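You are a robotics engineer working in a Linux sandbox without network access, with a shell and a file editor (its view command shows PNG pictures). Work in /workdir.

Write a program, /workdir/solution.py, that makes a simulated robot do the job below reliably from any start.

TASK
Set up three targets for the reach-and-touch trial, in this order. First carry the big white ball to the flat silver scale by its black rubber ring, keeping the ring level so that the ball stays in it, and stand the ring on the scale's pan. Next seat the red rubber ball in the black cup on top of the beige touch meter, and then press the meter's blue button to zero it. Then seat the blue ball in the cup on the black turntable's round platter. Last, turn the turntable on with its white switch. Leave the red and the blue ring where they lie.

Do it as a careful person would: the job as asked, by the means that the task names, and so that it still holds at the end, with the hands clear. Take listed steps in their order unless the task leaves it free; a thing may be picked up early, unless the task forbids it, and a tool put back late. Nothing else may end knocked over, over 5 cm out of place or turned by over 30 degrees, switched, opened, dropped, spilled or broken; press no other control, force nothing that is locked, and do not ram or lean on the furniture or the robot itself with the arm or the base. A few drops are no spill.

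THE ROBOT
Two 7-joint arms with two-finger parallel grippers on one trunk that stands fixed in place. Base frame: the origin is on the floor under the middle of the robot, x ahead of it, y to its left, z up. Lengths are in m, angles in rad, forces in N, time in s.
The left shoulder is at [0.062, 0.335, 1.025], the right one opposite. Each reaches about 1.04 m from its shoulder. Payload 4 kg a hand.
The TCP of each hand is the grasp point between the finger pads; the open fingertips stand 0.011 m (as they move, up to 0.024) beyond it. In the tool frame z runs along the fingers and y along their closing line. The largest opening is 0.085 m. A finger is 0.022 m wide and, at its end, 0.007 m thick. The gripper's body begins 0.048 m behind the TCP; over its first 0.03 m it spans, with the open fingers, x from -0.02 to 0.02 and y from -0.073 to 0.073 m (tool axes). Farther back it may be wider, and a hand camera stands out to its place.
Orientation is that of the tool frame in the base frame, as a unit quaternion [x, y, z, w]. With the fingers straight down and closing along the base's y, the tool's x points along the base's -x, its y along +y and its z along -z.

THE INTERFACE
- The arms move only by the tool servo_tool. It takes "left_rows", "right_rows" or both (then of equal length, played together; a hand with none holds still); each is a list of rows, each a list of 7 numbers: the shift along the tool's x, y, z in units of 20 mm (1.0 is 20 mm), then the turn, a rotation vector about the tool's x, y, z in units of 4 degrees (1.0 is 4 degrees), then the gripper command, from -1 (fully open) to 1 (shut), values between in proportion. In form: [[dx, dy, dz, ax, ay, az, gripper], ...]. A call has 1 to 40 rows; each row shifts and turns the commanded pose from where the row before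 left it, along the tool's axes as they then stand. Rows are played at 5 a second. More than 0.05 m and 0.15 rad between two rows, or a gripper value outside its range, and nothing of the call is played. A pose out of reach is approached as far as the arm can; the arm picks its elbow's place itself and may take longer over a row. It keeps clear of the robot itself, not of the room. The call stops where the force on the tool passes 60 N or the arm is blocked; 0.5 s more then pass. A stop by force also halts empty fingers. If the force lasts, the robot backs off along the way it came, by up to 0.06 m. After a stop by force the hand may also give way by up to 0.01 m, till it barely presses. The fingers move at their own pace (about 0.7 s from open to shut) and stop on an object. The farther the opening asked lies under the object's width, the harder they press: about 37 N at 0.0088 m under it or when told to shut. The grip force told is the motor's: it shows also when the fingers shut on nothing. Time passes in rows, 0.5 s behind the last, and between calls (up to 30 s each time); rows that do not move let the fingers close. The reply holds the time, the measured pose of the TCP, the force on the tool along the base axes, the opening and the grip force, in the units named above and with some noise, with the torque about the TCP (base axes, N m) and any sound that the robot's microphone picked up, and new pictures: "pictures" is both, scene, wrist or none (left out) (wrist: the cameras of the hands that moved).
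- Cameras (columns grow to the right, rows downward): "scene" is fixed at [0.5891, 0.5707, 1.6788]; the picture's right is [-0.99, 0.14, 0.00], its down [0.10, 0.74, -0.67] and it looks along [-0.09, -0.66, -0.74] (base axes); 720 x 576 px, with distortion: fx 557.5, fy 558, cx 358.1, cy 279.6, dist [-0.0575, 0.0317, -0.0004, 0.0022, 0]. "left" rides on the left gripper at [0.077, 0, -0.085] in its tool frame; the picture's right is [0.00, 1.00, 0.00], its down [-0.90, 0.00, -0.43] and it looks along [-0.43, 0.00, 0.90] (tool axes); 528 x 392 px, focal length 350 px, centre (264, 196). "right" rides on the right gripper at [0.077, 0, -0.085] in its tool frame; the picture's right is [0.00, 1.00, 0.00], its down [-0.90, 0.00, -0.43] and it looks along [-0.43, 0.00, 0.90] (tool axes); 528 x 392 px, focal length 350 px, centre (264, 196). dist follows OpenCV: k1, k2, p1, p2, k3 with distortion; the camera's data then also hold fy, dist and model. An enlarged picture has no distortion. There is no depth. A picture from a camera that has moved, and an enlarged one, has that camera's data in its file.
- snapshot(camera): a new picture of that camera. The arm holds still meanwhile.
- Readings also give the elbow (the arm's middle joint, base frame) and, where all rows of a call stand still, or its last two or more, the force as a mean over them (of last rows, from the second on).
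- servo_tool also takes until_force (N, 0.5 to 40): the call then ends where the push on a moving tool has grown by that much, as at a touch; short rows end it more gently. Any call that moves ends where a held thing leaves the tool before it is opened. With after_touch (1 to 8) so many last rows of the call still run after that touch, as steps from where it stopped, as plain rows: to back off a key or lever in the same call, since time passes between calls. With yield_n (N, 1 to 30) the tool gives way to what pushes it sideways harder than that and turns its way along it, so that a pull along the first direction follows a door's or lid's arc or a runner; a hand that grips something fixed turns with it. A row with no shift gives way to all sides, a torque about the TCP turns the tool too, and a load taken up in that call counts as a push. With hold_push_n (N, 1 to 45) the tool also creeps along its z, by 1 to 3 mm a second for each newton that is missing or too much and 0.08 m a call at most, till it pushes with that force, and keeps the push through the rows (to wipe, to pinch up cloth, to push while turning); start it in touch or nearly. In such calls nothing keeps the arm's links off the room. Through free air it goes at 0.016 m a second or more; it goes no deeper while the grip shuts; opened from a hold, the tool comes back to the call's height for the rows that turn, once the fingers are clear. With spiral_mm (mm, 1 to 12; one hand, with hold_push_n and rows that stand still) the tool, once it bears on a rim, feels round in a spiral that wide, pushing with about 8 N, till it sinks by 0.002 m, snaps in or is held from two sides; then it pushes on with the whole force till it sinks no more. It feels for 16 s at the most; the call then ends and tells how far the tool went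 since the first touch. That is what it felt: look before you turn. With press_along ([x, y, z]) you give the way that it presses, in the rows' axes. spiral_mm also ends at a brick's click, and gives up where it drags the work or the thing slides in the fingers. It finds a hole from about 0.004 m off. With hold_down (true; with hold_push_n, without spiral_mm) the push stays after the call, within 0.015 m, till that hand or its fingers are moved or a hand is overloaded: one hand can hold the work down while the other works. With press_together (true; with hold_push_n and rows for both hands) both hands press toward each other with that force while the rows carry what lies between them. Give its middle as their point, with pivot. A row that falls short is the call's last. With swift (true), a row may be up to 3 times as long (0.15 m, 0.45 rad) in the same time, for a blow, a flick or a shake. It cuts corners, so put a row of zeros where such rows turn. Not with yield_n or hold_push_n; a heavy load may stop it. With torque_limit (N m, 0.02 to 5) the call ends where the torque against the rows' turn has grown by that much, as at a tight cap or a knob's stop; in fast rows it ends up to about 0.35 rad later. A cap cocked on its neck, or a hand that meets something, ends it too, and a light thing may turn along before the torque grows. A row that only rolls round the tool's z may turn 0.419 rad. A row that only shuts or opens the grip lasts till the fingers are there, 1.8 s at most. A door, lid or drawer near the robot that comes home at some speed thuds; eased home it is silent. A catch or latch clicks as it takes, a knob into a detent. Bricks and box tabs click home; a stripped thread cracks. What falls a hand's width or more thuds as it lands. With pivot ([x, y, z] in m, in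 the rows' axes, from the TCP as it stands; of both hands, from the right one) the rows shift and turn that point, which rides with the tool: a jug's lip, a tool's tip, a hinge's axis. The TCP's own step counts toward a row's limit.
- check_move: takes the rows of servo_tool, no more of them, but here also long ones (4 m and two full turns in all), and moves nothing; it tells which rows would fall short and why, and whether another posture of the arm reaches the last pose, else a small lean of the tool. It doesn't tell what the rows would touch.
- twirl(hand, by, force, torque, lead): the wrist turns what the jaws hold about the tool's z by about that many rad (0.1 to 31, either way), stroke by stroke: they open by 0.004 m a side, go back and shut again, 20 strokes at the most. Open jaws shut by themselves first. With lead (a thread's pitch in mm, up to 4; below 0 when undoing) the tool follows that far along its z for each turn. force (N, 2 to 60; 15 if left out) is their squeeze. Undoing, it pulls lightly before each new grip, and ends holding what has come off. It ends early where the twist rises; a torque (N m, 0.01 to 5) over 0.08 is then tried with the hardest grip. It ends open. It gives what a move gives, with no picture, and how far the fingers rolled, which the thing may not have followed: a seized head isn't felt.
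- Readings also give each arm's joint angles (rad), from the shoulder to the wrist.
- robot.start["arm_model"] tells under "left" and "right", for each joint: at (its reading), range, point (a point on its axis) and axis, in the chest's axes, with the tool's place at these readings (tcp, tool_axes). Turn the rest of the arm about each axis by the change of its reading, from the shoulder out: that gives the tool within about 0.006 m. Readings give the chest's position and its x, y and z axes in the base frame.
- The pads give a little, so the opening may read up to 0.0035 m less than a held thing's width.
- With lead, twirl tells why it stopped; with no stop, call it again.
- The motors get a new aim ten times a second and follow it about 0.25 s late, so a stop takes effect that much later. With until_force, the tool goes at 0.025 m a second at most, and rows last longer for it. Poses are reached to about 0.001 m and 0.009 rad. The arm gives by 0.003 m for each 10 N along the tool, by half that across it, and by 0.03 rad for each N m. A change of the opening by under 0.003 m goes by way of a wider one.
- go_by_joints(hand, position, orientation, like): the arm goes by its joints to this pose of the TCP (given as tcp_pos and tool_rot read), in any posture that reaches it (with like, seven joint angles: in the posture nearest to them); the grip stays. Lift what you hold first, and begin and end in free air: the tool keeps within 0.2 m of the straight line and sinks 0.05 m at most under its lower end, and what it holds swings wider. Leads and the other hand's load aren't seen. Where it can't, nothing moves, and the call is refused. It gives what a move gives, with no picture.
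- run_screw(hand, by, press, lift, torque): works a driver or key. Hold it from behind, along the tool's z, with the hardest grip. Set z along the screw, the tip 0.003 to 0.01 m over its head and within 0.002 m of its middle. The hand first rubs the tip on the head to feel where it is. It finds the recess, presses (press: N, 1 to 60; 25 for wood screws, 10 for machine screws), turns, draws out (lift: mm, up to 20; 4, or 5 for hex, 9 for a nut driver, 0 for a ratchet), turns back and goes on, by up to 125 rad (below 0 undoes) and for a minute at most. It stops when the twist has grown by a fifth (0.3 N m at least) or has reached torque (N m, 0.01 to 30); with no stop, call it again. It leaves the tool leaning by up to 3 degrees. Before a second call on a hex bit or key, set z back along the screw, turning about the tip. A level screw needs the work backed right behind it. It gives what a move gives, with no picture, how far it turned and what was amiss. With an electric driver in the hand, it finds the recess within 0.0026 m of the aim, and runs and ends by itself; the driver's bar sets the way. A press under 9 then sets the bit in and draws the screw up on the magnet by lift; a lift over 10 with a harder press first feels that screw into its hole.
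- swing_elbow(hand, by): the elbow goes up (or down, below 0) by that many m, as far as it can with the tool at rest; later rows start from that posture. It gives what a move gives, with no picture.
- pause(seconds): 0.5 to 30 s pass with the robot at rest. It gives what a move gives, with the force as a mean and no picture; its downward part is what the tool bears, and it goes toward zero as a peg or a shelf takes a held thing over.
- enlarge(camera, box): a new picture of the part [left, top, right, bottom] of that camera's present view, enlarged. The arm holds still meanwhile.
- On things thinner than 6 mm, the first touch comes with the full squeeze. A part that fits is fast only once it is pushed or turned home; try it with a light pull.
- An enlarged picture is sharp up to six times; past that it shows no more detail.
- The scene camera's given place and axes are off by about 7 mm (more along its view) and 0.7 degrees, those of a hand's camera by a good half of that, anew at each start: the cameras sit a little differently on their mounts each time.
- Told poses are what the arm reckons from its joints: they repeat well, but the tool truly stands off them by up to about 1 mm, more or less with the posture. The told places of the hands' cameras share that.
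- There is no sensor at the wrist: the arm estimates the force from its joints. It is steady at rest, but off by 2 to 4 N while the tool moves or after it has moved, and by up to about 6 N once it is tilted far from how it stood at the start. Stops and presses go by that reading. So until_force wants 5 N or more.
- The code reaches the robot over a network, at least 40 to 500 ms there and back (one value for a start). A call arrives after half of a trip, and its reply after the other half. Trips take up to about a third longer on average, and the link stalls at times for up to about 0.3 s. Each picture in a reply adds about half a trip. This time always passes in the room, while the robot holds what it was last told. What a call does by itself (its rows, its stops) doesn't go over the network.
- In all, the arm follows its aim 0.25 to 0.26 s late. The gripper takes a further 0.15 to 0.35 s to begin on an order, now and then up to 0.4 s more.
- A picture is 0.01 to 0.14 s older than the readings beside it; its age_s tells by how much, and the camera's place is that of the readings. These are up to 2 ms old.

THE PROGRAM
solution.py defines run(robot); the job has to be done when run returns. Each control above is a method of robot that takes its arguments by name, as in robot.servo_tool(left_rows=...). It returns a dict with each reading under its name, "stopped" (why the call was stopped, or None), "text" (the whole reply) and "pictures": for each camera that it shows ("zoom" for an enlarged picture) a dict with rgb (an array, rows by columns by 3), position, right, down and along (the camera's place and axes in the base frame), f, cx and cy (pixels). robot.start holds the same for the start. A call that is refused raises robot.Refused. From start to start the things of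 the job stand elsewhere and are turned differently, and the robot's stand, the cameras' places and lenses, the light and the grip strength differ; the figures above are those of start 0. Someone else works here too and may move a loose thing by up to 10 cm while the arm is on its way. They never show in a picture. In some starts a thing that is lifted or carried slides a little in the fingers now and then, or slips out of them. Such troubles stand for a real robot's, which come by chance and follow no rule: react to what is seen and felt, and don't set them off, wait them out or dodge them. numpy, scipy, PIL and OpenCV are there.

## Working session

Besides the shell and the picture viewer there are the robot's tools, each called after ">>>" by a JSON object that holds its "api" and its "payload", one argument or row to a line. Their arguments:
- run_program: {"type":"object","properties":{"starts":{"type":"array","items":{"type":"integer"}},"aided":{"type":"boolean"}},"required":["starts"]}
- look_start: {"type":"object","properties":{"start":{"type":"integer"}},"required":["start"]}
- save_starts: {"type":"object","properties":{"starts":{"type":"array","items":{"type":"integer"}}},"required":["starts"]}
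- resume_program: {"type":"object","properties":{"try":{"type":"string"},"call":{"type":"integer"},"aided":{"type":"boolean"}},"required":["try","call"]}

Start 0 reads:
time: 0.0
left_tcp_pos: [0.3491, 0.1399, 1.1769]
left_tool_rot: [0.0, 1.0, 0.0, 0.0]
left_contact_force: [0.0, 0.0, 0.0]
left_moment: [0.0, 0.0, 0.0]
left_width: 0.0852
left_grasp_force: 0.1
left_joint angles: [0.436, 0.087, -0.161, 1.349, 0.014, 1.705, 2.548]
left_elbow: [0.0949, 0.3201, 1.4441]
right_tcp_pos: [0.307, -0.5755, 1.1425]
right_tool_rot: [0.001, 1.0, 0.001, 0.0]
right_contact_force: [0.0, 0.0, 0.0]
right_moment: [0.0, 0.0, 0.0]
right_width: 0.0852
right_grasp_force: 0.0
right_joint angles: [-0.853, 0.084, -0.075, 1.463, 0.005, 1.597, -2.365]
right_elbow: [0.079, -0.3602, 1.4438]
chest position: [-0.0, -0.0, 1.0247]
chest axes: [[1.0, -0.0002, 0.0], [0.0002, 1.0, 0.0], [0.0, 0.0, 1.0]]
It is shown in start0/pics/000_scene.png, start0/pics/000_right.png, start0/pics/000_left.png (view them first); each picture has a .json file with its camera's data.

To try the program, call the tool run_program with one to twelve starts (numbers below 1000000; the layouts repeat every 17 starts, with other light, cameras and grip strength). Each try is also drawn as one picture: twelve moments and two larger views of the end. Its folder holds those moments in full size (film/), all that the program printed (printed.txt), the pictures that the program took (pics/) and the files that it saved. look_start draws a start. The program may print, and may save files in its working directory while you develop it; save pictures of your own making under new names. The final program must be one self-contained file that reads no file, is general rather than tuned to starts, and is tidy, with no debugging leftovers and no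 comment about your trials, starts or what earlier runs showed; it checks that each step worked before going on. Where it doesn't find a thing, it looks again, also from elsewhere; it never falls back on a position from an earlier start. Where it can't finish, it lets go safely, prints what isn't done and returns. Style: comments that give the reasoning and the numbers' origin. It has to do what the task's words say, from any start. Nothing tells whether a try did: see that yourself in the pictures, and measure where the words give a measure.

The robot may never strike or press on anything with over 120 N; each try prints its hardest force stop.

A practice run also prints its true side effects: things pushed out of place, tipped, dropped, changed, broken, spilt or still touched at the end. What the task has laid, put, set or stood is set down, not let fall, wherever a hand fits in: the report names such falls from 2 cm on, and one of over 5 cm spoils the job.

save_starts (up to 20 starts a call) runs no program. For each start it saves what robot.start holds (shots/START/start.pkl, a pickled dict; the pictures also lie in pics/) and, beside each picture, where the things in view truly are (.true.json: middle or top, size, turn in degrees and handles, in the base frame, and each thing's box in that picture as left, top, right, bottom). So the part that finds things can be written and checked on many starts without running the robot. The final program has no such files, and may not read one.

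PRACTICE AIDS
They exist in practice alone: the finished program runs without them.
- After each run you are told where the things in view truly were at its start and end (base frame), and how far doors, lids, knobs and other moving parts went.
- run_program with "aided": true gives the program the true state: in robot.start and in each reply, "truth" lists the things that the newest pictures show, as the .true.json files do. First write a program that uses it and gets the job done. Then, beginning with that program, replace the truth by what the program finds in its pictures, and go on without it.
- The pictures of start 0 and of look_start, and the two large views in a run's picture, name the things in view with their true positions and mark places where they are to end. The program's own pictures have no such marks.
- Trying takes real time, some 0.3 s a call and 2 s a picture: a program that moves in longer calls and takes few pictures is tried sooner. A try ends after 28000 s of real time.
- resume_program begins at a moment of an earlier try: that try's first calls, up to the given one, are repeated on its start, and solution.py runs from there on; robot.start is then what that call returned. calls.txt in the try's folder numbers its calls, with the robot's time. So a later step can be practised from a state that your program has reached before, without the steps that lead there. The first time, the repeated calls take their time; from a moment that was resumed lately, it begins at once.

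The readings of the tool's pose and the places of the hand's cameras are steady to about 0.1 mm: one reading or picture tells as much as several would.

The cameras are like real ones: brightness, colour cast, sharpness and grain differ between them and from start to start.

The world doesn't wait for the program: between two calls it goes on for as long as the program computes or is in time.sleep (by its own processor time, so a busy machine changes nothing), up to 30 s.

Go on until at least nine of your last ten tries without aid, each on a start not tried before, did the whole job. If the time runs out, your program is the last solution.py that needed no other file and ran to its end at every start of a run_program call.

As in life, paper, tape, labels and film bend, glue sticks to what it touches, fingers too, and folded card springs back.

```bash
cd /workdir; ls -laR . | head -50; cat start0/pics/*.json; nproc; free -g; python3 -c "import cv2, scipy, numpy; print(cv2.__version__, scipy.__version__, numpy.__version__)"
```

```text
.:
total 16
drwxr-xr-x  4 agent agent 4096 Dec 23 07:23 .
drwxr-xr-x 22 root  root  4096 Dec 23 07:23 ..
drwxr-xr-x  2 agent agent 4096 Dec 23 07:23 pics
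drwxr-xr-x  3 agent agent 4096 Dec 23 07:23 start0

./pics:
total 8
drwxr-xr-x 2 agent agent 4096 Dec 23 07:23 .
drwxr-xr-x 4 agent agent 4096 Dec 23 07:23 ..

./start0:
total 12
drwxr-xr-x 3 agent agent 4096 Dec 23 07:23 .
drwxr-xr-x 4 agent agent 4096 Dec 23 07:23 ..
drwxr-xr-x 2 agent agent 4096 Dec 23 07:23 pics

./start0/pics:
total 1072
drwxr-xr-x 2 agent agent   4096 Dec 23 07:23 .
drwxr-xr-x 3 agent agent   4096 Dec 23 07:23 ..
-rw-r--r-- 1 agent agent    194 Jan  1  1970 000_left.json
-rw-r--r-- 1 agent agent 253033 Jan  1  1970 000_left.png
-rw-r--r-- 1 agent agent    197 Jan  1  1970 000_right.json
-rw-r--r-- 1 agent agent 279197 Jan  1  1970 000_right.png
-rw-r--r-- 1 agent agent    276 Jan  1  1970 000_scene.json
-rw-r--r-- 1 agent agent 537313 Jan  1  1970 000_scene.png
{"position": [0.2724, 0.1404, 1.2622], "right": [0.0011, 1.0, 0.0001], "down": [0.903, -0.0011, 0.4296], "along": [0.4296, -0.0004, -0.903], "f": 350.4, "cx": 264.0, "cy": 196.0, "age_s": 0.027}{"position": [0.2299, -0.5749, 1.2262], "right": [0.0031, 1.0, 0.0009], "down": [0.9032, -0.0031, 0.4291], "along": [0.4291, -0.0005, -0.9033], "f": 350.4, "cx": 264.0, "cy": 196.0, "age_s": 0.047}{"position": [0.5891, 0.5707, 1.6788], "right": [-0.9908, 0.1352, 0.0], "down": [0.1007, 0.7381, -0.6671], "along": [-0.0902, -0.661, -0.7449], "f": 557.5, "cx": 358.1, "cy": 279.6, "fy": 558.0, "dist": [-0.0575, 0.0317, -0.0004, 0.0022, 0], "model": "radial", "age_s": 0.032}2
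               total        used        free      shared  buff/cache   available
Mem:               3           0           3           0           0           3
Swap:              0           0           0
4.12.0 1.16.1 2.3.5
```

View /workdir/start0/pics/000_scene.png

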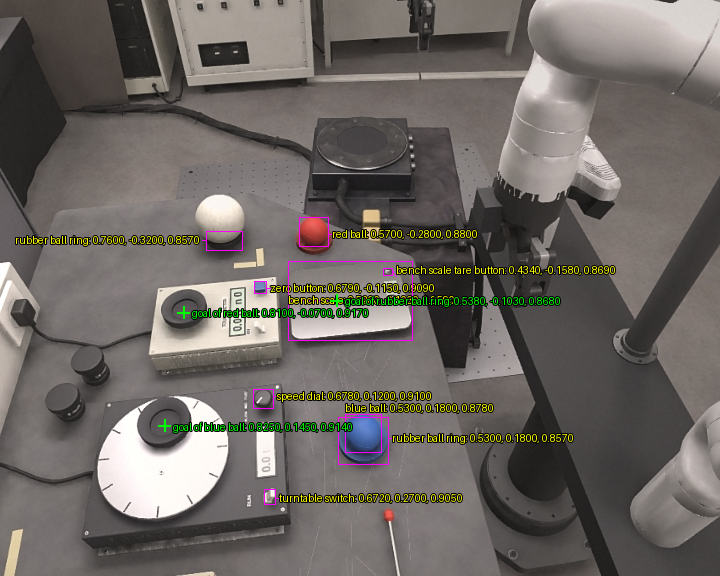

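View /workdir/start0/pics/000_right.png

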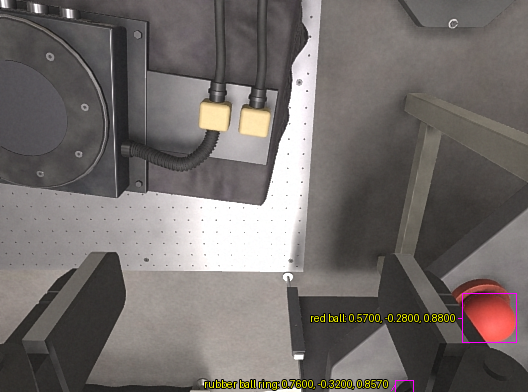

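View /workdir/start0/pics/000_left.png

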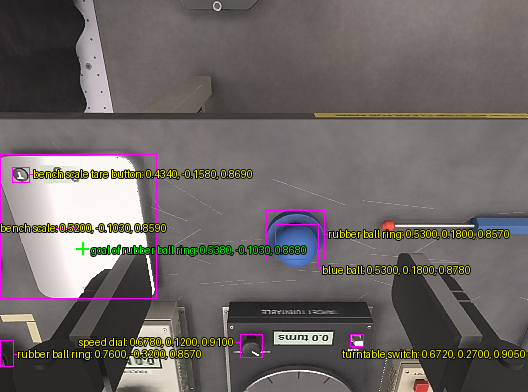

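>>> {"api": "save_starts", "payload": {
  "starts": [0,1,2,3,4,5,6,7,8,9,10,11,12,13,14,15,16]
}}

```text
shots/0: start.pkl, pics/000_scene.true.json, pics/000_right.true.json, pics/000_left.true.json
shots/1: start.pkl, pics/000_scene.true.json, pics/000_right.true.json, pics/000_left.true.json
shots/2: start.pkl, pics/000_scene.true.json, pics/000_right.true.json, pics/000_left.true.json
shots/3: start.pkl, pics/000_scene.true.json, pics/000_right.true.json, pics/000_left.true.json
shots/4: start.pkl, pics/000_scene.true.json, pics/000_right.true.json, pics/000_left.true.json
shots/5: start.pkl, pics/000_scene.true.json, pics/000_right.true.json, pics/000_left.true.json
shots/6: start.pkl, pics/000_scene.true.json, pics/000_right.true.json, pics/000_left.true.json
shots/7: start.pkl, pics/000_scene.true.json, pics/000_right.true.json, pics/000_left.true.json
shots/8: start.pkl, pics/000_scene.true.json, pics/000_right.true.json, pics/000_left.true.json
shots/9: start.pkl, pics/000_scene.true.json, pics/000_right.true.json, pics/000_left.true.json
shots/10: start.pkl, pics/000_scene.true.json, pics/000_right.true.json, pics/000_left.true.json
shots/11: start.pkl, pics/000_scene.true.json, pics/000_right.true.json, pics/000_left.true.json
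shots/12: start.pkl, pics/000_scene.true.json, pics/000_right.true.json, pics/000_left.true.json
shots/13: start.pkl, pics/000_scene.true.json, pics/000_right.true.json, pics/000_left.true.json
shots/14: start.pkl, pics/000_scene.true.json, pics/000_right.true.json, pics/000_left.true.json
shots/15: start.pkl, pics/000_scene.true.json, pics/000_right.true.json, pics/000_left.true.json
shots/16: start.pkl, pics/000_scene.true.json, pics/000_right.true.json, pics/000_left.true.json
```

```bash
cd /workdir; ls shots/0 shots/0/pics; cat shots/0/pics/000_scene.true.json; echo; python3 -c "
import pickle
d=pickle.load(open('shots/0/start.pkl','rb'))
for k,v in d.items():
    if k=='pictures':
        for c,p in v.items(): print(c,{a:(b if a!='rgb' else b.shape) for a,b in p.items()})
    else: print(k,repr(v))
"
```

```text
shots/0:
pics
start.pkl

shots/0/pics:
000_left.json
000_left.png
000_left.true.json
000_right.json
000_right.png
000_right.true.json
000_scene.json
000_scene.png
000_scene.true.json
{"time_s": 0.0, "things": [{"name": "rubber ball ring", "centre": [0.76, -0.32, 0.857], "size": [0.079, 0.079, 0.014], "yaw": -90.0, "tilt": 0, "foot_top_z": [0.85, 0.864], "box": [206, 231, 242, 250]}, {"name": "bench scale pan", "top": [0.538, -0.103, 0.868], "size": [0.146, 0.14], "yaw": -90.0}, {"name": "red ball", "centre": [0.57, -0.28, 0.88], "size": [0.06, 0.06, 0.06], "yaw": -90.0, "tilt": 0, "foot_top_z": [0.85, 0.91], "box": [299, 217, 328, 246]}, {"name": "touch meter seat", "top": [0.81, -0.07, 0.917], "size": [0.048, 0.048], "yaw": -90.0}, {"name": "zero button", "centre": [0.679, -0.115, 0.909], "handles": [[0.679, -0.115, 0.913]], "moves": "slides", "axis": [0.0, 0.0, -1.0], "now": -0.0, "shut_open": [0.0, 0.004], "box": [254, 281, 266, 293]}, {"name": "blue ball",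 "centre": [0.53, 0.18, 0.878], "size": [0.056, 0.056, 0.056], "yaw": -90.0, "tilt": 0, "foot_top_z": [0.85, 0.906], "box": [345, 414, 381, 452]}, {"name": "turntable cup", "top": [0.825, 0.145, 0.914], "size": [0.048, 0.048], "yaw": -90.0}, {"name": "turntable switch", "centre": [0.672, 0.27, 0.905], "handles": [[0.67, 0.27, 0.911]], "moves": "turns", "axis": [0.0, 1.0, 0.0], "pivot": [0.677, 0.27, 0.895], "now": -25.0, "shut_open": [-25.0, 25.0], "box": [264, 489, 275, 504]}, {"name": "rubber ball ring", "centre": [0.53, 0.18, 0.857], "size": [0.079, 0.079, 0.014], "yaw": -90.0, "tilt": 0, "foot_top_z": [0.85, 0.864], "box": [338, 417, 388, 464]}, {"name": "speed dial", "centre": [0.678, 0.12, 0.91], "handles": [[0.678, 0.12, 0.914]], "moves": "turns", "axis": [0.0, 0.0, -1.0], "pivot": [0.678, 0.12, 0.896], "now": -50.0, "shut_open": [-50.0, 50.0], "box": [253, 389, 273, 408]}, {"name": "bench scale", "centre": [0.52, -0.103, 0.859], "size": [0.17, 0.22, 0.018], "yaw": -90.0, "tilt": 0, "foot_top_z": [0.85, 0.868], "box": [288, 261, 412, 340]}, {"name": "bench scale tare button", "centre": [0.434, -0.158, 0.869], "handles": [[0.434, -0.158, 0.871]], "moves": "slides", "axis": [0.0, 0.0, -1.0], "now": -0.0, "shut_open": [0.0, 0.002], "box": [383, 268, 392, 275]}]}
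stopped None
text 'time: 0.0\nleft_tcp_pos: [0.3491, 0.1399, 1.1769]\nleft_tool_rot: [0.0, 1.0, 0.0, 0.0]\nleft_contact_force: [0.0, 0.0, 0.0]\nleft_moment: [0.0, 0.0, 0.0]\nleft_width: 0.0852\nleft_grasp_force: 0.1\nleft_joint angles: [0.436, 0.087, -0.161, 1.349, 0.014, 1.705, 2.548]\nleft_elbow: [0.0949, 0.3201, 1.4441]\nright_tcp_pos: [0.307, -0.5755, 1.1425]\nright_tool_rot: [0.001, 1.0, 0.001, 0.0]\nright_contact_force: [0.0, 0.0, 0.0]\nright_moment: [0.0, 0.0, 0.0]\nright_width: 0.0852\nright_grasp_force: 0.0\nright_joint angles: [-0.853, 0.084, -0.075, 1.463, 0.005, 1.597, -2.365]\nright_elbow: [0.079, -0.3602, 1.4438]\nchest position: [-0.0, -0.0, 1.0247]\nchest axes: [[1.0, -0.0002, 0.0], [0.0002, 1.0, 0.0], [0.0, 0.0, 1.0]]'
time 0.0
left_tcp_pos [0.3491, 0.1399, 1.1769]
left_tool_rot [0.0, 1.0, 0.0, 0.0]
left_contact_force [0.0, 0.0, 0.0]
left_moment [0.0, 0.0, 0.0]
left_width 0.0852
left_grasp_force 0.1
left_joint angles [0.436, 0.087, -0.161, 1.349, 0.014, 1.705, 2.548]
left_elbow [0.0949, 0.3201, 1.4441]
right_tcp_pos [0.307, -0.5755, 1.1425]
right_tool_rot [0.001, 1.0, 0.001, 0.0]
right_contact_force [0.0, 0.0, 0.0]
right_moment [0.0, 0.0, 0.0]
right_width 0.0852
right_grasp_force 0.0
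right_joint angles [-0.853, 0.084, -0.075, 1.463, 0.005, 1.597, -2.365]
right_elbow [0.079, -0.3602, 1.4438]
chest position [-0.0, -0.0, 1.0247]
chest axes [[1.0, -0.0002, 0.0], [0.0002, 1.0, 0.0], [0.0, 0.0, 1.0]]
scene {'position': array([0.5891, 0.5707, 1.6788]), 'right': array([-0.9908,  0.1352,  0.    ]), 'down': array([ 0.1007,  0.7381, -0.6671]), 'along': array([-0.0902, -0.661 , -0.7449]), 'f': 557.5, 'cx': 358.1, 'cy': 279.6, 'fy': 558.0, 'dist': array([-0.0575,  0.0317, -0.0004,  0.0022,  0.    ]), 'model': 'radial', 'age_s': 0.032, 'rgb': (576, 720, 3)}
right {'position': array([ 0.2299, -0.5749,  1.2262]), 'right': array([3.1e-03, 1.0e+00, 9.0e-04]), 'down': array([ 0.9032, -0.0031,  0.4291]), 'along': array([ 4.291e-01, -5.000e-04, -9.033e-01]), 'f': 350.4, 'cx': 264.0, 'cy': 196.0, 'age_s': 0.047, 'rgb': (392, 528, 3)}
left {'position': array([0.2724, 0.1404, 1.2622]), 'right': array([1.1e-03, 1.0e+00, 1.0e-04]), 'down': array([ 0.903 , -0.0011,  0.4296]), 'along': array([ 4.296e-01, -4.000e-04, -9.030e-01]), 'f': 350.4, 'cx': 264.0, 'cy': 196.0, 'age_s': 0.027, 'rgb': (392, 528, 3)}
arm_model {'left': {'at': [0.43563, 0.08762, -0.16092, 1.34966, 0.01414, 1.70571, 2.54783], 'range': [[-3.05433, 3.05433], [-2.19911, 2.19911], [-3.05433, 3.05433], [0.03491, 2.53073], [-3.05433, 3.05433], [-2.04204, 2.04204], [-3.05433, 3.05433]], 'point': [[0.06, 0.33, -0.1284], [0.0623, 0.3349, 0.0], [0.0817, 0.3329, 0.2096], [0.0948, 0.3198, 0.4192], [0.2624, 0.1989, 0.4473], [0.3493, 0.14, 0.4615], [0.3491, 0.1399, 0.2941]], 'axis': [[0.0, 0.0, -1.0], [0.422, 0.9066, 0.0], [0.0794, -0.037, 0.9962], [0.5612, 0.8275, -0.014], [0.8212, -0.5546, 0.1342], [0.5597, 0.8287, 0.0001], [-0.0002, 0.0002, -1.0]], 'slides': [False, False, False, False, False, False, False], 'tcp': [0.3491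, 0.14, 0.152], 'tool_axes': [[-1.0, 0.0002, 0.0002], [0.0002, 1.0, 0.0002], [-0.0002, 0.0002, -1.0]]}, 'right': {'at': [-0.85382, 0.08412, -0.07522, 1.46206, 0.00593, 1.59663, -2.36492], 'range': [[-3.05433, 3.05433], [-2.19911, 2.19911], [-3.05433, 3.05433], [0.03491, 2.53073], [-3.05433, 3.05433], [-2.04204, 2.04204], [-3.05433, 3.05433]], 'point': [[0.06, -0.33, -0.1284], [0.0559, -0.3335, 0.0], [0.0628, -0.3511, 0.2096], [0.0789, -0.3599, 0.4193], [0.2316, -0.5017, 0.4245], [0.3071, -0.576, 0.4271], [0.3071, -0.5757, 0.2597]], 'axis': [[0.0, 0.0, 1.0], [0.7538, 0.657, 0.0], [-0.0553, 0.0634, -0.9965], [0.7025, 0.7116, 0.0063], [-0.7113, 0.7024, -0.0247], [0.7026, 0.7116, 0.0005], [0.0005, -0.0011, 1.0]], 'slides': [False, False, False, False, False, False, False], 'tcp': [0.3071, -0.5755, 0.1176], 'tool_axes': [[-1.0, 0.0024, 0.0005], [0.0024, 1.0, 0.0011], [-0.0005, 0.0011, -1.0]]}}
```

```bash
cd /workdir; mkdir -p dev; cat > dev/mont.py <<'E'
import pickle, cv2, numpy as np, json
ims=[]
for s in range(17):
    d=pickle.load(open(f'shots/{s}/start.pkl','rb'))
    im=d['pictures']['scene']['rgb'][:,:,::-1].copy()
    cv2.putText(im,str(s),(10,30),0,1,(0,255,255),2)
    ims.append(im)
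    p=d['pictures']['scene']
    print(s,im.shape,p['position'],p['along'],p['f'],d['left_tcp_pos'],d['right_tcp_pos'],d['chest position'])
while len(ims)%6: ims.append(ims[0]*0)
for k in range(0,len(ims),6):
    g=[cv2.resize(i,(720,576)) for i in ims[k:k+6]]
    cv2.imwrite(f'dev/m{k//6}.png',np.vstack([np.hstack(g[:3]),np.hstack(g[3:])]))
for s in range(17):
    print('---',s)
    seen={}
    for c in ['scene','left','right']:
        for t in json.load(open(f'shots/{s}/pics/000_{c}.true.json'))['things']:
            key=(t['name'],tuple(t.get('centre',t.get('top'))))
            seen[key]=t
    for (n,c),t in sorted(seen.items()):
        print('  ',n,c,t.get('size',''),t.get('yaw',''),t.get('axis',''),t.get('now',''))
E
python3 dev/mont.py
```

```text
0 (576, 720, 3) [0.5891 0.5707 1.6788] [-0.0902 -0.661  -0.7449] 557.5 [0.3491, 0.1399, 1.1769] [0.307, -0.5755, 1.1425] [-0.0, -0.0, 1.0247]
1 (576, 720, 3) [0.6286 0.6453 1.5893] [-0.1997 -0.6971 -0.6886] 549.9 [0.4213, 0.1852, 1.143] [0.3324, -0.5492, 1.1957] [-0.0, -0.0001, 1.0248]
2 (576, 720, 3) [1.1344 0.6139 1.8462] [-0.5362 -0.523  -0.6626] 740.4 [0.3601, 0.1085, 1.1666] [0.4035, -0.2202, 1.1423] [0.0003, 0.0002, 1.0249]
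3 (576, 720, 3) [0.8057 0.9241 1.7304] [-0.3194 -0.7435 -0.5875] 740.4 [0.4026, 0.2228, 1.1426] [0.331, -0.551, 1.1658] [0.0002, 0.0, 1.0248]
4 (576, 720, 3) [0.684  0.9696 1.6826] [-0.181  -0.8126 -0.554 ] 740.4 [0.3593, 0.1115, 1.1858] [0.3086, -0.5767, 1.2011] [-0.0, 0.0001, 1.0246]
5 (576, 720, 3) [0.8478 0.4705 1.7074] [-0.4308 -0.4754 -0.7671] 599.0 [0.3472, 0.1444, 1.1884] [0.4377, -0.1412, 1.1426] [-0.0001, -0.0, 1.0249]
6 (576, 720, 3) [-0.0406 -0.8425  1.2091] [ 0.6081  0.7768 -0.1638] 740.4 [0.3889, 0.2449, 1.1798] [0.3302, -0.5527, 1.2028] [-0.0001, 0.0001, 1.0247]
7 (576, 720, 3) [0.6639 0.5626 1.6578] [-0.2409 -0.6612 -0.7105] 501.3 [0.3453, 0.1485, 1.2219] [0.3083, -0.5766, 1.1834] [0.0001, 0.0001, 1.0248]
8 (576, 720, 3) [0.8711 0.8168 1.8305] [-0.3285 -0.689  -0.646 ] 720.6 [0.4062, 0.2153, 1.1425] [0.314, -0.5707, 1.1814] [0.0001, 0.0001, 1.0248]
9 (576, 720, 3) [0.7793 0.5411 1.6411] [-0.4048 -0.5817 -0.7056] 519.5 [0.4071, 0.2139, 1.1428] [0.334, -0.5476, 1.1769] [-0.0, -0.0, 1.0247]
10 (576, 720, 3) [0.6465 0.5877 1.6817] [-0.1599 -0.6524 -0.7408] 575.6 [0.4214, 0.1845, 1.1426] [0.4263, -0.1723, 1.1427] [-0.0001, -0.0002, 1.025]
11 (576, 720, 3) [ 0.9165 -0.9178  1.3041] [-0.511   0.7969 -0.3223] 588.5 [0.4055, 0.2168, 1.1433] [0.3333, -0.5492, 1.1833] [-0.0001, 0.0, 1.0248]
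12 (576, 720, 3) [1.0692 0.4526 1.6224] [-0.5697 -0.469  -0.6748] 563.2 [0.3909, 0.2422, 1.1421] [0.3298, -0.5528, 1.1428] [0.0, 0.0002, 1.0248]
13 (576, 720, 3) [ 0.8274 -0.8739  1.5125] [-0.4213  0.7448 -0.5174] 613.2 [0.3327, 0.1751, 1.1929] [0.3304, -0.5528, 1.189] [-0.0, -0.0001, 1.0247]
14 (576, 720, 3) [0.7264 0.6491 1.5327] [-0.3648 -0.7051 -0.6081] 532.1 [0.3478, 0.1429, 1.1671] [0.3295, -0.553, 1.1948] [-0.0002, -0.0001, 1.0246]
15 (576, 720, 3) [0.9513 0.5646 1.4924] [-0.5598 -0.6159 -0.5543] 608.1 [0.3543, 0.1264, 1.1818] [0.408, -0.2123, 1.1424] [-0.0, -0.0, 1.0248]
16 (576, 720, 3) [ 0.5104 -0.9137  1.5606] [-0.0418  0.852  -0.5218] 662.1 [0.3948, 0.236, 1.1767] [0.327, -0.5558, 1.199] [0.0, 0.0001, 1.0249]
--- 0
   bench scale (0.52, -0.103, 0.859) [0.17, 0.22, 0.018] -90.0  
   bench scale pan (0.538, -0.103, 0.868) [0.146, 0.14] -90.0  
   bench scale tare button (0.434, -0.158, 0.869)   [0.0, 0.0, -1.0] -0.0
   blue ball (0.53, 0.18, 0.878) [0.056, 0.056, 0.056] -90.0  
   red ball (0.57, -0.28, 0.88) [0.06, 0.06, 0.06] -90.0  
   rubber ball ring (0.53, 0.18, 0.857) [0.079, 0.079, 0.014] -90.0  
   rubber ball ring (0.76, -0.32, 0.857) [0.079, 0.079, 0.014] -90.0  
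   speed dial (0.678, 0.12, 0.91)   [0.0, 0.0, -1.0] -50.0
   touch meter seat (0.81, -0.07, 0.917) [0.048, 0.048] -90.0  
   turntable cup (0.825, 0.145, 0.914) [0.048, 0.048] -90.0  
   turntable switch (0.672, 0.27, 0.905)   [0.0, 1.0, 0.0] -25.0
   zero button (0.679, -0.115, 0.909)   [0.0, 0.0, -1.0] -0.0
--- 1
   bench scale (0.47, 0.068, 0.859) [0.17, 0.22, 0.018] -90.0  
   bench scale pan (0.488, 0.068, 0.868) [0.146, 0.14] -90.0  
   bench scale tare button (0.384, 0.013, 0.869)   [0.0, 0.0, -1.0] -0.0
   blue ball (0.48, 0.23, 0.878) [0.056, 0.056, 0.056] -90.0  
   red ball (0.52, -0.23, 0.88) [0.06, 0.06, 0.06] -90.0  
   rubber ball ring (0.48, 0.23, 0.857) [0.079, 0.079, 0.014] -90.0  
   rubber ball ring (0.71, -0.27, 0.857) [0.079, 0.079, 0.014] -90.0  
   speed dial (0.628, 0.17, 0.91)   [0.0, 0.0, -1.0] -50.0
   touch meter seat (0.76, -0.02, 0.917) [0.048, 0.048] -90.0  
   touch meter switch (0.633, 0.028, 0.91)   [0.0, 1.0, 0.0] 25.0
   turntable cup (0.775, 0.195, 0.914) [0.048, 0.048] -90.0  
   turntable platter (0.775, 0.232, 0.906)   [0.0, 0.0, 1.0] 0.0
   turntable switch (0.622, 0.32, 0.905)   [0.0, 1.0, 0.0] -25.0
   zero button (0.629, -0.065, 0.909)   [0.0, 0.0, -1.0] -0.0
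--- 2
   bench scale (0.42, -0.075, 0.859) [0.17, 0.22, 0.018] -90.0  
   bench scale pan (0.438, -0.075, 0.868) [0.146, 0.14] -90.0  
   bench scale tare button (0.334, -0.13, 0.869)   [0.0, 0.0, -1.0] -0.0
   blue ball (0.43, 0.13, 0.878) [0.056, 0.056, 0.056] -90.0  
   red ball (0.47, -0.33, 0.88) [0.06, 0.06, 0.06] -90.0  
   rubber ball ring (0.43, 0.13, 0.857) [0.079, 0.079, 0.014] -90.0  
   rubber ball ring (0.47, -0.33, 0.857) [0.079, 0.079, 0.014] -90.0  
   rubber ball ring (0.66, -0.37, 0.857) [0.079, 0.079, 0.014] -90.0  
   speed dial (0.578, 0.07, 0.91)   [0.0, 0.0, -1.0] -50.0
   touch meter cup (0.71, -0.12, 0.92)   [0.0, 0.0, -1.0] 0.0
   touch meter seat (0.71, -0.12, 0.917) [0.048, 0.048] -90.0  
   touch meter switch (0.583, -0.072, 0.91)   [0.0, 1.0, 0.0] 25.0
   turntable cup (0.725, 0.095, 0.914) [0.048, 0.048] -90.0  
   turntable switch (0.572, 0.22, 0.905)   [0.0, 1.0, 0.0] -25.0
   white ball (0.66, -0.37, 0.902) [0.1, 0.1, 0.1] -90.0  
   zero button (0.579, -0.165, 0.909)   [0.0, 0.0, -1.0] -0.0
--- 3
   bench scale (0.42, 0.014, 0.859) [0.17, 0.22, 0.018] -90.0  
   bench scale pan (0.438, 0.014, 0.868) [0.146, 0.14] -90.0  
   bench scale tare button (0.334, -0.041, 0.869)   [0.0, 0.0, -1.0] -0.0
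   blue ball (0.43, 0.23, 0.878) [0.056, 0.056, 0.056] -90.0  
   red ball (0.47, -0.23, 0.88) [0.06, 0.06, 0.06] -90.0  
   rubber ball ring (0.43, 0.23, 0.857) [0.079, 0.079, 0.014] -90.0  
   rubber ball ring (0.66, -0.27, 0.857) [0.079, 0.079, 0.014] -90.0  
   speed dial (0.578, 0.17, 0.91)   [0.0, 0.0, -1.0] -50.0
   touch meter seat (0.71, -0.02, 0.917) [0.048, 0.048] -90.0  
   touch meter switch (0.583, 0.028, 0.91)   [0.0, 1.0, 0.0] 25.0
   touch probe (0.41, 0.523, 0.86) [0.222, 0.024, 0.021] -90.0  
   turntable cup (0.725, 0.195, 0.914) [0.048, 0.048] -90.0  
   turntable platter (0.725, 0.232, 0.906)   [0.0, 0.0, 1.0] 0.0
   turntable switch (0.572, 0.32, 0.905)   [0.0, 1.0, 0.0] -25.0
   zero button (0.579, -0.065, 0.909)   [0.0, 0.0, -1.0] -0.0
--- 4
   bench scale (0.47, -0.14, 0.859) [0.17, 0.22, 0.018] -90.0  
   bench scale pan (0.488, -0.14, 0.868) [0.146, 0.14] -90.0  
   bench scale tare button (0.384, -0.195, 0.869)   [0.0, 0.0, -1.0] -0.0
   blue ball (0.48, 0.18, 0.878) [0.056, 0.056, 0.056] -90.0  
   red ball (0.52, -0.28, 0.88) [0.06, 0.06, 0.06] -90.0  
   rubber ball ring (0.48, 0.18, 0.857) [0.079, 0.079, 0.014] -90.0  
   rubber ball ring (0.71, -0.32, 0.857) [0.079, 0.079, 0.014] -90.0  
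   speed dial (0.628, 0.12, 0.91)   [0.0, 0.0, -1.0] -50.0
   touch meter seat (0.76, -0.07, 0.917) [0.048, 0.048] -90.0  
   touch meter switch (0.633, -0.022, 0.91)   [0.0, 1.0, 0.0] 25.0
   turntable cup (0.775, 0.145, 0.914) [0.048, 0.048] -90.0  
   turntable switch (0.622, 0.27, 0.905)   [0.0, 1.0, 0.0] -25.0
   zero button (0.629, -0.115, 0.909)   [0.0, 0.0, -1.0] -0.0
--- 5
   bench scale (0.42, 0.086, 0.859) [0.17, 0.22, 0.018] -90.0  
   bench scale pan (0.438, 0.086, 0.868) [0.146, 0.14] -90.0  
   bench scale tare button (0.334, 0.031, 0.869)   [0.0, 0.0, -1.0] -0.0
   blue ball (0.43, 0.23, 0.878) [0.056, 0.056, 0.056] -90.0  
   red ball (0.47, -0.23, 0.88) [0.06, 0.06, 0.06] -90.0  
   rubber ball ring (0.43, 0.23, 0.857) [0.079, 0.079, 0.014] -90.0  
   rubber ball ring (0.47, -0.23, 0.857) [0.079, 0.079, 0.014] -90.0  
   rubber ball ring (0.66, -0.27, 0.857) [0.079, 0.079, 0.014] -90.0  
   speed dial (0.578, 0.17, 0.91)   [0.0, 0.0, -1.0] -50.0
   touch meter cup (0.71, -0.02, 0.92)   [0.0, 0.0, -1.0] 0.0
   touch meter seat (0.71, -0.02, 0.917) [0.048, 0.048] -90.0  
   touch meter switch (0.583, 0.028, 0.91)   [0.0, 1.0, 0.0] 25.0
   turntable cup (0.725, 0.195, 0.914) [0.048, 0.048] -90.0  
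   turntable switch (0.572, 0.32, 0.905)   [0.0, 1.0, 0.0] -25.0
   white ball (0.66, -0.27, 0.902) [0.1, 0.1, 0.1] -90.0  
   zero button (0.579, -0.065, 0.909)   [0.0, 0.0, -1.0] -0.0
--- 6
   bench scale (0.52, 0.022, 0.859) [0.17, 0.22, 0.018] -90.0  
   bench scale pan (0.538, 0.022, 0.868) [0.146, 0.14] -90.0  
   bench scale tare button (0.434, -0.033, 0.869)   [0.0, 0.0, -1.0] -0.0
   blue ball (0.53, 0.23, 0.878) [0.056, 0.056, 0.056] -90.0  
   red ball (0.57, -0.23, 0.88) [0.06, 0.06, 0.06] -90.0  
   rubber ball ring (0.53, 0.23, 0.857) [0.079, 0.079, 0.014] -90.0  
   rubber ball ring (0.76, -0.27, 0.857) [0.079, 0.079, 0.014] -90.0  
   speed dial (0.678, 0.17, 0.91)   [0.0, 0.0, -1.0] -50.0
   touch meter seat (0.81, -0.02, 0.917) [0.048, 0.048] -90.0  
   turntable cup (0.825, 0.195, 0.914) [0.048, 0.048] -90.0  
   turntable switch (0.672, 0.32, 0.905)   [0.0, 1.0, 0.0] -25.0
   zero button (0.679, -0.065, 0.909)   [0.0, 0.0, -1.0] -0.0
--- 7
   bench scale pan (0.488, -0.131, 0.868) [0.146, 0.14] -90.0  
   blue ball (0.48, 0.18, 0.878) [0.056, 0.056, 0.056] -90.0  
   red ball (0.52, -0.28, 0.88) [0.06, 0.06, 0.06] -90.0  
   rubber ball ring (0.48, 0.18, 0.857) [0.079, 0.079, 0.014] -90.0  
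   rubber ball ring (0.71, -0.32, 0.857) [0.079, 0.079, 0.014] -90.0  
   speed dial (0.628, 0.12, 0.91)   [0.0, 0.0, -1.0] -50.0
   touch meter seat (0.76, -0.07, 0.917) [0.048, 0.048] -90.0  
   turntable cup (0.775, 0.145, 0.914) [0.048, 0.048] -90.0  
   turntable switch (0.622, 0.27, 0.905)   [0.0, 1.0, 0.0] -25.0
   zero button (0.629, -0.115, 0.909)   [0.0, 0.0, -1.0] -0.0
--- 8
   bench scale (0.47, 0.008, 0.859) [0.17, 0.22, 0.018] -90.0  
   bench scale pan (0.488, 0.008, 0.868) [0.146, 0.14] -90.0  
   bench scale tare button (0.384, -0.047, 0.869)   [0.0, 0.0, -1.0] -0.0
   blue ball (0.48, 0.18, 0.878) [0.056, 0.056, 0.056] -90.0  
   red ball (0.52, -0.28, 0.88) [0.06, 0.06, 0.06] -90.0  
   reset button (0.73, 0.385, 0.899)   [0.0, 0.0, -1.0] -0.0
   rubber ball ring (0.48, 0.18, 0.857) [0.079, 0.079, 0.014] -90.0  
   rubber ball ring (0.71, -0.32, 0.857) [0.079, 0.079, 0.014] -90.0  
   speed dial (0.628, 0.12, 0.91)   [0.0, 0.0, -1.0] -50.0
   touch meter seat (0.76, -0.07, 0.917) [0.048, 0.048] -90.0  
   touch meter switch (0.633, -0.022, 0.91)   [0.0, 1.0, 0.0] 25.0
   touch probe (0.46, 0.517, 0.86) [0.222, 0.024, 0.021] -90.0  
   turntable cup (0.775, 0.145, 0.914) [0.048, 0.048] -90.0  
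   turntable platter (0.775, 0.182, 0.906)   [0.0, 0.0, 1.0] 0.0
   turntable switch (0.622, 0.27, 0.905)   [0.0, 1.0, 0.0] -25.0
   zero button (0.629, -0.115, 0.909)   [0.0, 0.0, -1.0] -0.0
--- 9
   bench scale (0.42, 0.056, 0.859) [0.17, 0.22, 0.018] -90.0  
   bench scale pan (0.438, 0.056, 0.868) [0.146, 0.14] -90.0  
   bench scale tare button (0.334, 0.001, 0.869)   [0.0, 0.0, -1.0] -0.0
   blue ball (0.43, 0.23, 0.878) [0.056, 0.056, 0.056] -90.0  
   red ball (0.47, -0.23, 0.88) [0.06, 0.06, 0.06] -90.0  
   rubber ball ring (0.43, 0.23, 0.857) [0.079, 0.079, 0.014] -90.0  
   rubber ball ring (0.66, -0.27, 0.857) [0.079, 0.079, 0.014] -90.0  
   speed dial (0.578, 0.17, 0.91)   [0.0, 0.0, -1.0] -50.0
   touch meter cup (0.71, -0.02, 0.92)   [0.0, 0.0, -1.0] 0.0
   touch meter seat (0.71, -0.02, 0.917) [0.048, 0.048] -90.0  
   touch meter switch (0.583, 0.028, 0.91)   [0.0, 1.0, 0.0] 25.0
   turntable cup (0.725, 0.195, 0.914) [0.048, 0.048] -90.0  
   turntable platter (0.725, 0.232, 0.906)   [0.0, 0.0, 1.0] 0.0
   turntable switch (0.572, 0.32, 0.905)   [0.0, 1.0, 0.0] -25.0
   zero button (0.579, -0.065, 0.909)   [0.0, 0.0, -1.0] -0.0
--- 10
   bench scale (0.52, -0.095, 0.859) [0.17, 0.22, 0.018] -90.0  
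   bench scale pan (0.538, -0.095, 0.868) [0.146, 0.14] -90.0  
   bench scale tare button (0.434, -0.15, 0.869)   [0.0, 0.0, -1.0] -0.0
   blue ball (0.53, 0.18, 0.878) [0.056, 0.056, 0.056] -90.0  
   red ball (0.57, -0.28, 0.88) [0.06, 0.06, 0.06] -90.0  
   rubber ball ring (0.53, 0.18, 0.857) [0.079, 0.079, 0.014] -90.0  
   rubber ball ring (0.57, -0.28, 0.857) [0.079, 0.079, 0.014] -90.0  
   rubber ball ring (0.76, -0.32, 0.857) [0.079, 0.079, 0.014] -90.0  
   speed dial (0.678, 0.12, 0.91)   [0.0, 0.0, -1.0] -50.0
   touch meter seat (0.81, -0.07, 0.917) [0.048, 0.048] -90.0  
   touch meter switch (0.683, -0.022, 0.91)   [0.0, 1.0, 0.0] 25.0
   touch probe (0.51, 0.414, 0.86) [0.222, 0.024, 0.021] -90.0  
   turntable cup (0.825, 0.145, 0.914) [0.048, 0.048] -90.0  
   turntable switch (0.672, 0.27, 0.905)   [0.0, 1.0, 0.0] -25.0
   white ball (0.76, -0.32, 0.902) [0.1, 0.1, 0.1] -90.0  
   zero button (0.679, -0.115, 0.909)   [0.0, 0.0, -1.0] -0.0
--- 11
   bench scale (0.47, 0.065, 0.859) [0.17, 0.22, 0.018] -90.0  
   bench scale pan (0.488, 0.065, 0.868) [0.146, 0.14] -90.0  
   bench scale tare button (0.384, 0.01, 0.869)   [0.0, 0.0, -1.0] -0.0
   blue ball (0.48, 0.23, 0.878) [0.056, 0.056, 0.056] -90.0  
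   red ball (0.52, -0.23, 0.88) [0.06, 0.06, 0.06] -90.0  
   rubber ball ring (0.48, 0.23, 0.857) [0.079, 0.079, 0.014] -90.0  
   rubber ball ring (0.71, -0.27, 0.857) [0.079, 0.079, 0.014] -90.0  
   speed dial (0.628, 0.17, 0.91)   [0.0, 0.0, -1.0] -50.0
   touch meter seat (0.76, -0.02, 0.917) [0.048, 0.048] -90.0  
   touch meter switch (0.633, 0.028, 0.91)   [0.0, 1.0, 0.0] 25.0
   turntable cup (0.775, 0.195, 0.914) [0.048, 0.048] -90.0  
   turntable platter (0.775, 0.232, 0.906)   [0.0, 0.0, 1.0] 0.0
   turntable switch (0.622, 0.32, 0.905)   [0.0, 1.0, 0.0] -25.0
   zero button (0.629, -0.065, 0.909)   [0.0, 0.0, -1.0] -0.0
--- 12
   bench scale (0.52, 0.016, 0.859) [0.17, 0.22, 0.018] -90.0  
   bench scale pan (0.538, 0.016, 0.868) [0.146, 0.14] -90.0  
   bench scale tare button (0.434, -0.039, 0.869)   [0.0, 0.0, -1.0] -0.0
   blue ball (0.53, 0.23, 0.878) [0.056, 0.056, 0.056] -90.0  
   red ball (0.57, -0.23, 0.88) [0.06, 0.06, 0.06] -90.0  
   rubber ball ring (0.53, 0.23, 0.857) [0.079, 0.079, 0.014] -90.0  
   rubber ball ring (0.76, -0.27, 0.857) [0.079, 0.079, 0.014] -90.0  
   speed dial (0.678, 0.17, 0.91)   [0.0, 0.0, -1.0] -50.0
   touch meter seat (0.81, -0.02, 0.917) [0.048, 0.048] -90.0  
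   touch meter switch (0.683, 0.028, 0.91)   [0.0, 1.0, 0.0] 25.0
   touch probe (0.51, 0.525, 0.86) [0.222, 0.024, 0.021] -90.0  
   turntable cup (0.825, 0.195, 0.914) [0.048, 0.048] -90.0  
   turntable switch (0.672, 0.32, 0.905)   [0.0, 1.0, 0.0] -25.0
   zero button (0.679, -0.065, 0.909)   [0.0, 0.0, -1.0] -0.0
--- 13
   bench scale (0.401, -0.02, 0.859) [0.17, 0.22, 0.018] -90.0  
   bench scale pan (0.419, -0.02, 0.868) [0.146, 0.14] -90.0  
   bench scale tare button (0.315, -0.075, 0.869)   [0.0, 0.0, -1.0] -0.0
   blue ball (0.48, 0.23, 0.878) [0.056, 0.056, 0.056] -90.0  
   red ball (0.52, -0.23, 0.88) [0.06, 0.06, 0.06] -90.0  
   rubber ball ring (0.48, 0.23, 0.857) [0.079, 0.079, 0.014] -90.0  
   rubber ball ring (0.71, -0.27, 0.857) [0.079, 0.079, 0.014] -90.0  
   speed dial (0.628, 0.17, 0.91)   [0.0, 0.0, -1.0] -50.0
   touch meter seat (0.76, -0.02, 0.917) [0.048, 0.048] -90.0  
   touch meter switch (0.633, 0.028, 0.91)   [0.0, 1.0, 0.0] 25.0
   turntable cup (0.775, 0.195, 0.914) [0.048, 0.048] -90.0  
   turntable switch (0.622, 0.32, 0.905)   [0.0, 1.0, 0.0] -25.0
   zero button (0.629, -0.065, 0.909)   [0.0, 0.0, -1.0] -0.0
--- 14
   bench scale (0.42, -0.056, 0.859) [0.17, 0.22, 0.018] -90.0  
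   bench scale pan (0.438, -0.056, 0.868) [0.146, 0.14] -90.0  
   bench scale tare button (0.334, -0.111, 0.869)   [0.0, 0.0, -1.0] -0.0
   blue ball (0.43, 0.23, 0.878) [0.056, 0.056, 0.056] -90.0  
   red ball (0.47, -0.23, 0.88) [0.06, 0.06, 0.06] -90.0  
   rubber ball ring (0.43, 0.23, 0.857) [0.079, 0.079, 0.014] -90.0  
   rubber ball ring (0.66, -0.27, 0.857) [0.079, 0.079, 0.014] -90.0  
   speed dial (0.578, 0.17, 0.91)   [0.0, 0.0, -1.0] -50.0
   touch meter seat (0.71, -0.02, 0.917) [0.048, 0.048] -90.0  
   touch meter switch (0.583, 0.028, 0.91)   [0.0, 1.0, 0.0] 25.0
   turntable cup (0.725, 0.195, 0.914) [0.048, 0.048] -90.0  
   turntable switch (0.572, 0.32, 0.905)   [0.0, 1.0, 0.0] -25.0
   zero button (0.579, -0.065, 0.909)   [0.0, 0.0, -1.0] -0.0
--- 15
   bench scale (0.42, -0.116, 0.859) [0.17, 0.22, 0.018] -90.0  
   bench scale pan (0.438, -0.116, 0.868) [0.146, 0.14] -90.0  
   bench scale tare button (0.334, -0.171, 0.869)   [0.0, 0.0, -1.0] -0.0
   blue ball (0.43, 0.18, 0.878) [0.056, 0.056, 0.056] -90.0  
   red ball (0.47, -0.28, 0.88) [0.06, 0.06, 0.06] -90.0  
   rubber ball ring (0.43, 0.18, 0.857) [0.079, 0.079, 0.014] -90.0  
   rubber ball ring (0.47, -0.28, 0.857) [0.079, 0.079, 0.014] -90.0  
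   rubber ball ring (0.66, -0.32, 0.857) [0.079, 0.079, 0.014] -90.0  
   speed dial (0.578, 0.12, 0.91)   [0.0, 0.0, -1.0] -50.0
   touch meter cup (0.71, -0.07, 0.92)   [0.0, 0.0, -1.0] 0.0
   touch meter seat (0.71, -0.07, 0.917) [0.048, 0.048] -90.0  
   touch meter switch (0.583, -0.022, 0.91)   [0.0, 1.0, 0.0] 25.0
   turntable cup (0.725, 0.145, 0.914) [0.048, 0.048] -90.0  
   turntable switch (0.572, 0.27, 0.905)   [0.0, 1.0, 0.0] -25.0
   white ball (0.66, -0.32, 0.902) [0.1, 0.1, 0.1] -90.0  
   zero button (0.579, -0.115, 0.909)   [0.0, 0.0, -1.0] -0.0
--- 16
   bench scale pan (0.488, -0.083, 0.868) [0.146, 0.14] -90.0  
   blue ball (0.48, 0.23, 0.878) [0.056, 0.056, 0.056] -90.0  
   red ball (0.52, -0.23, 0.88) [0.06, 0.06, 0.06] -90.0  
   rubber ball ring (0.48, 0.23, 0.857) [0.079, 0.079, 0.014] -90.0  
   rubber ball ring (0.71, -0.27, 0.857) [0.079, 0.079, 0.014] -90.0  
   speed dial (0.628, 0.17, 0.91)   [0.0, 0.0, -1.0] -50.0
   touch meter seat (0.76, -0.02, 0.917) [0.048, 0.048] -90.0  
   touch meter switch (0.633, 0.028, 0.91)   [0.0, 1.0, 0.0] 25.0
   touch probe (0.46, 0.426, 0.86) [0.222, 0.024, 0.021] -90.0  
   turntable cup (0.775, 0.195, 0.914) [0.048, 0.048] -90.0  
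   turntable switch (0.622, 0.32, 0.905)   [0.0, 1.0, 0.0] -25.0
   zero button (0.629, -0.065, 0.909)   [0.0, 0.0, -1.0] -0.0
```

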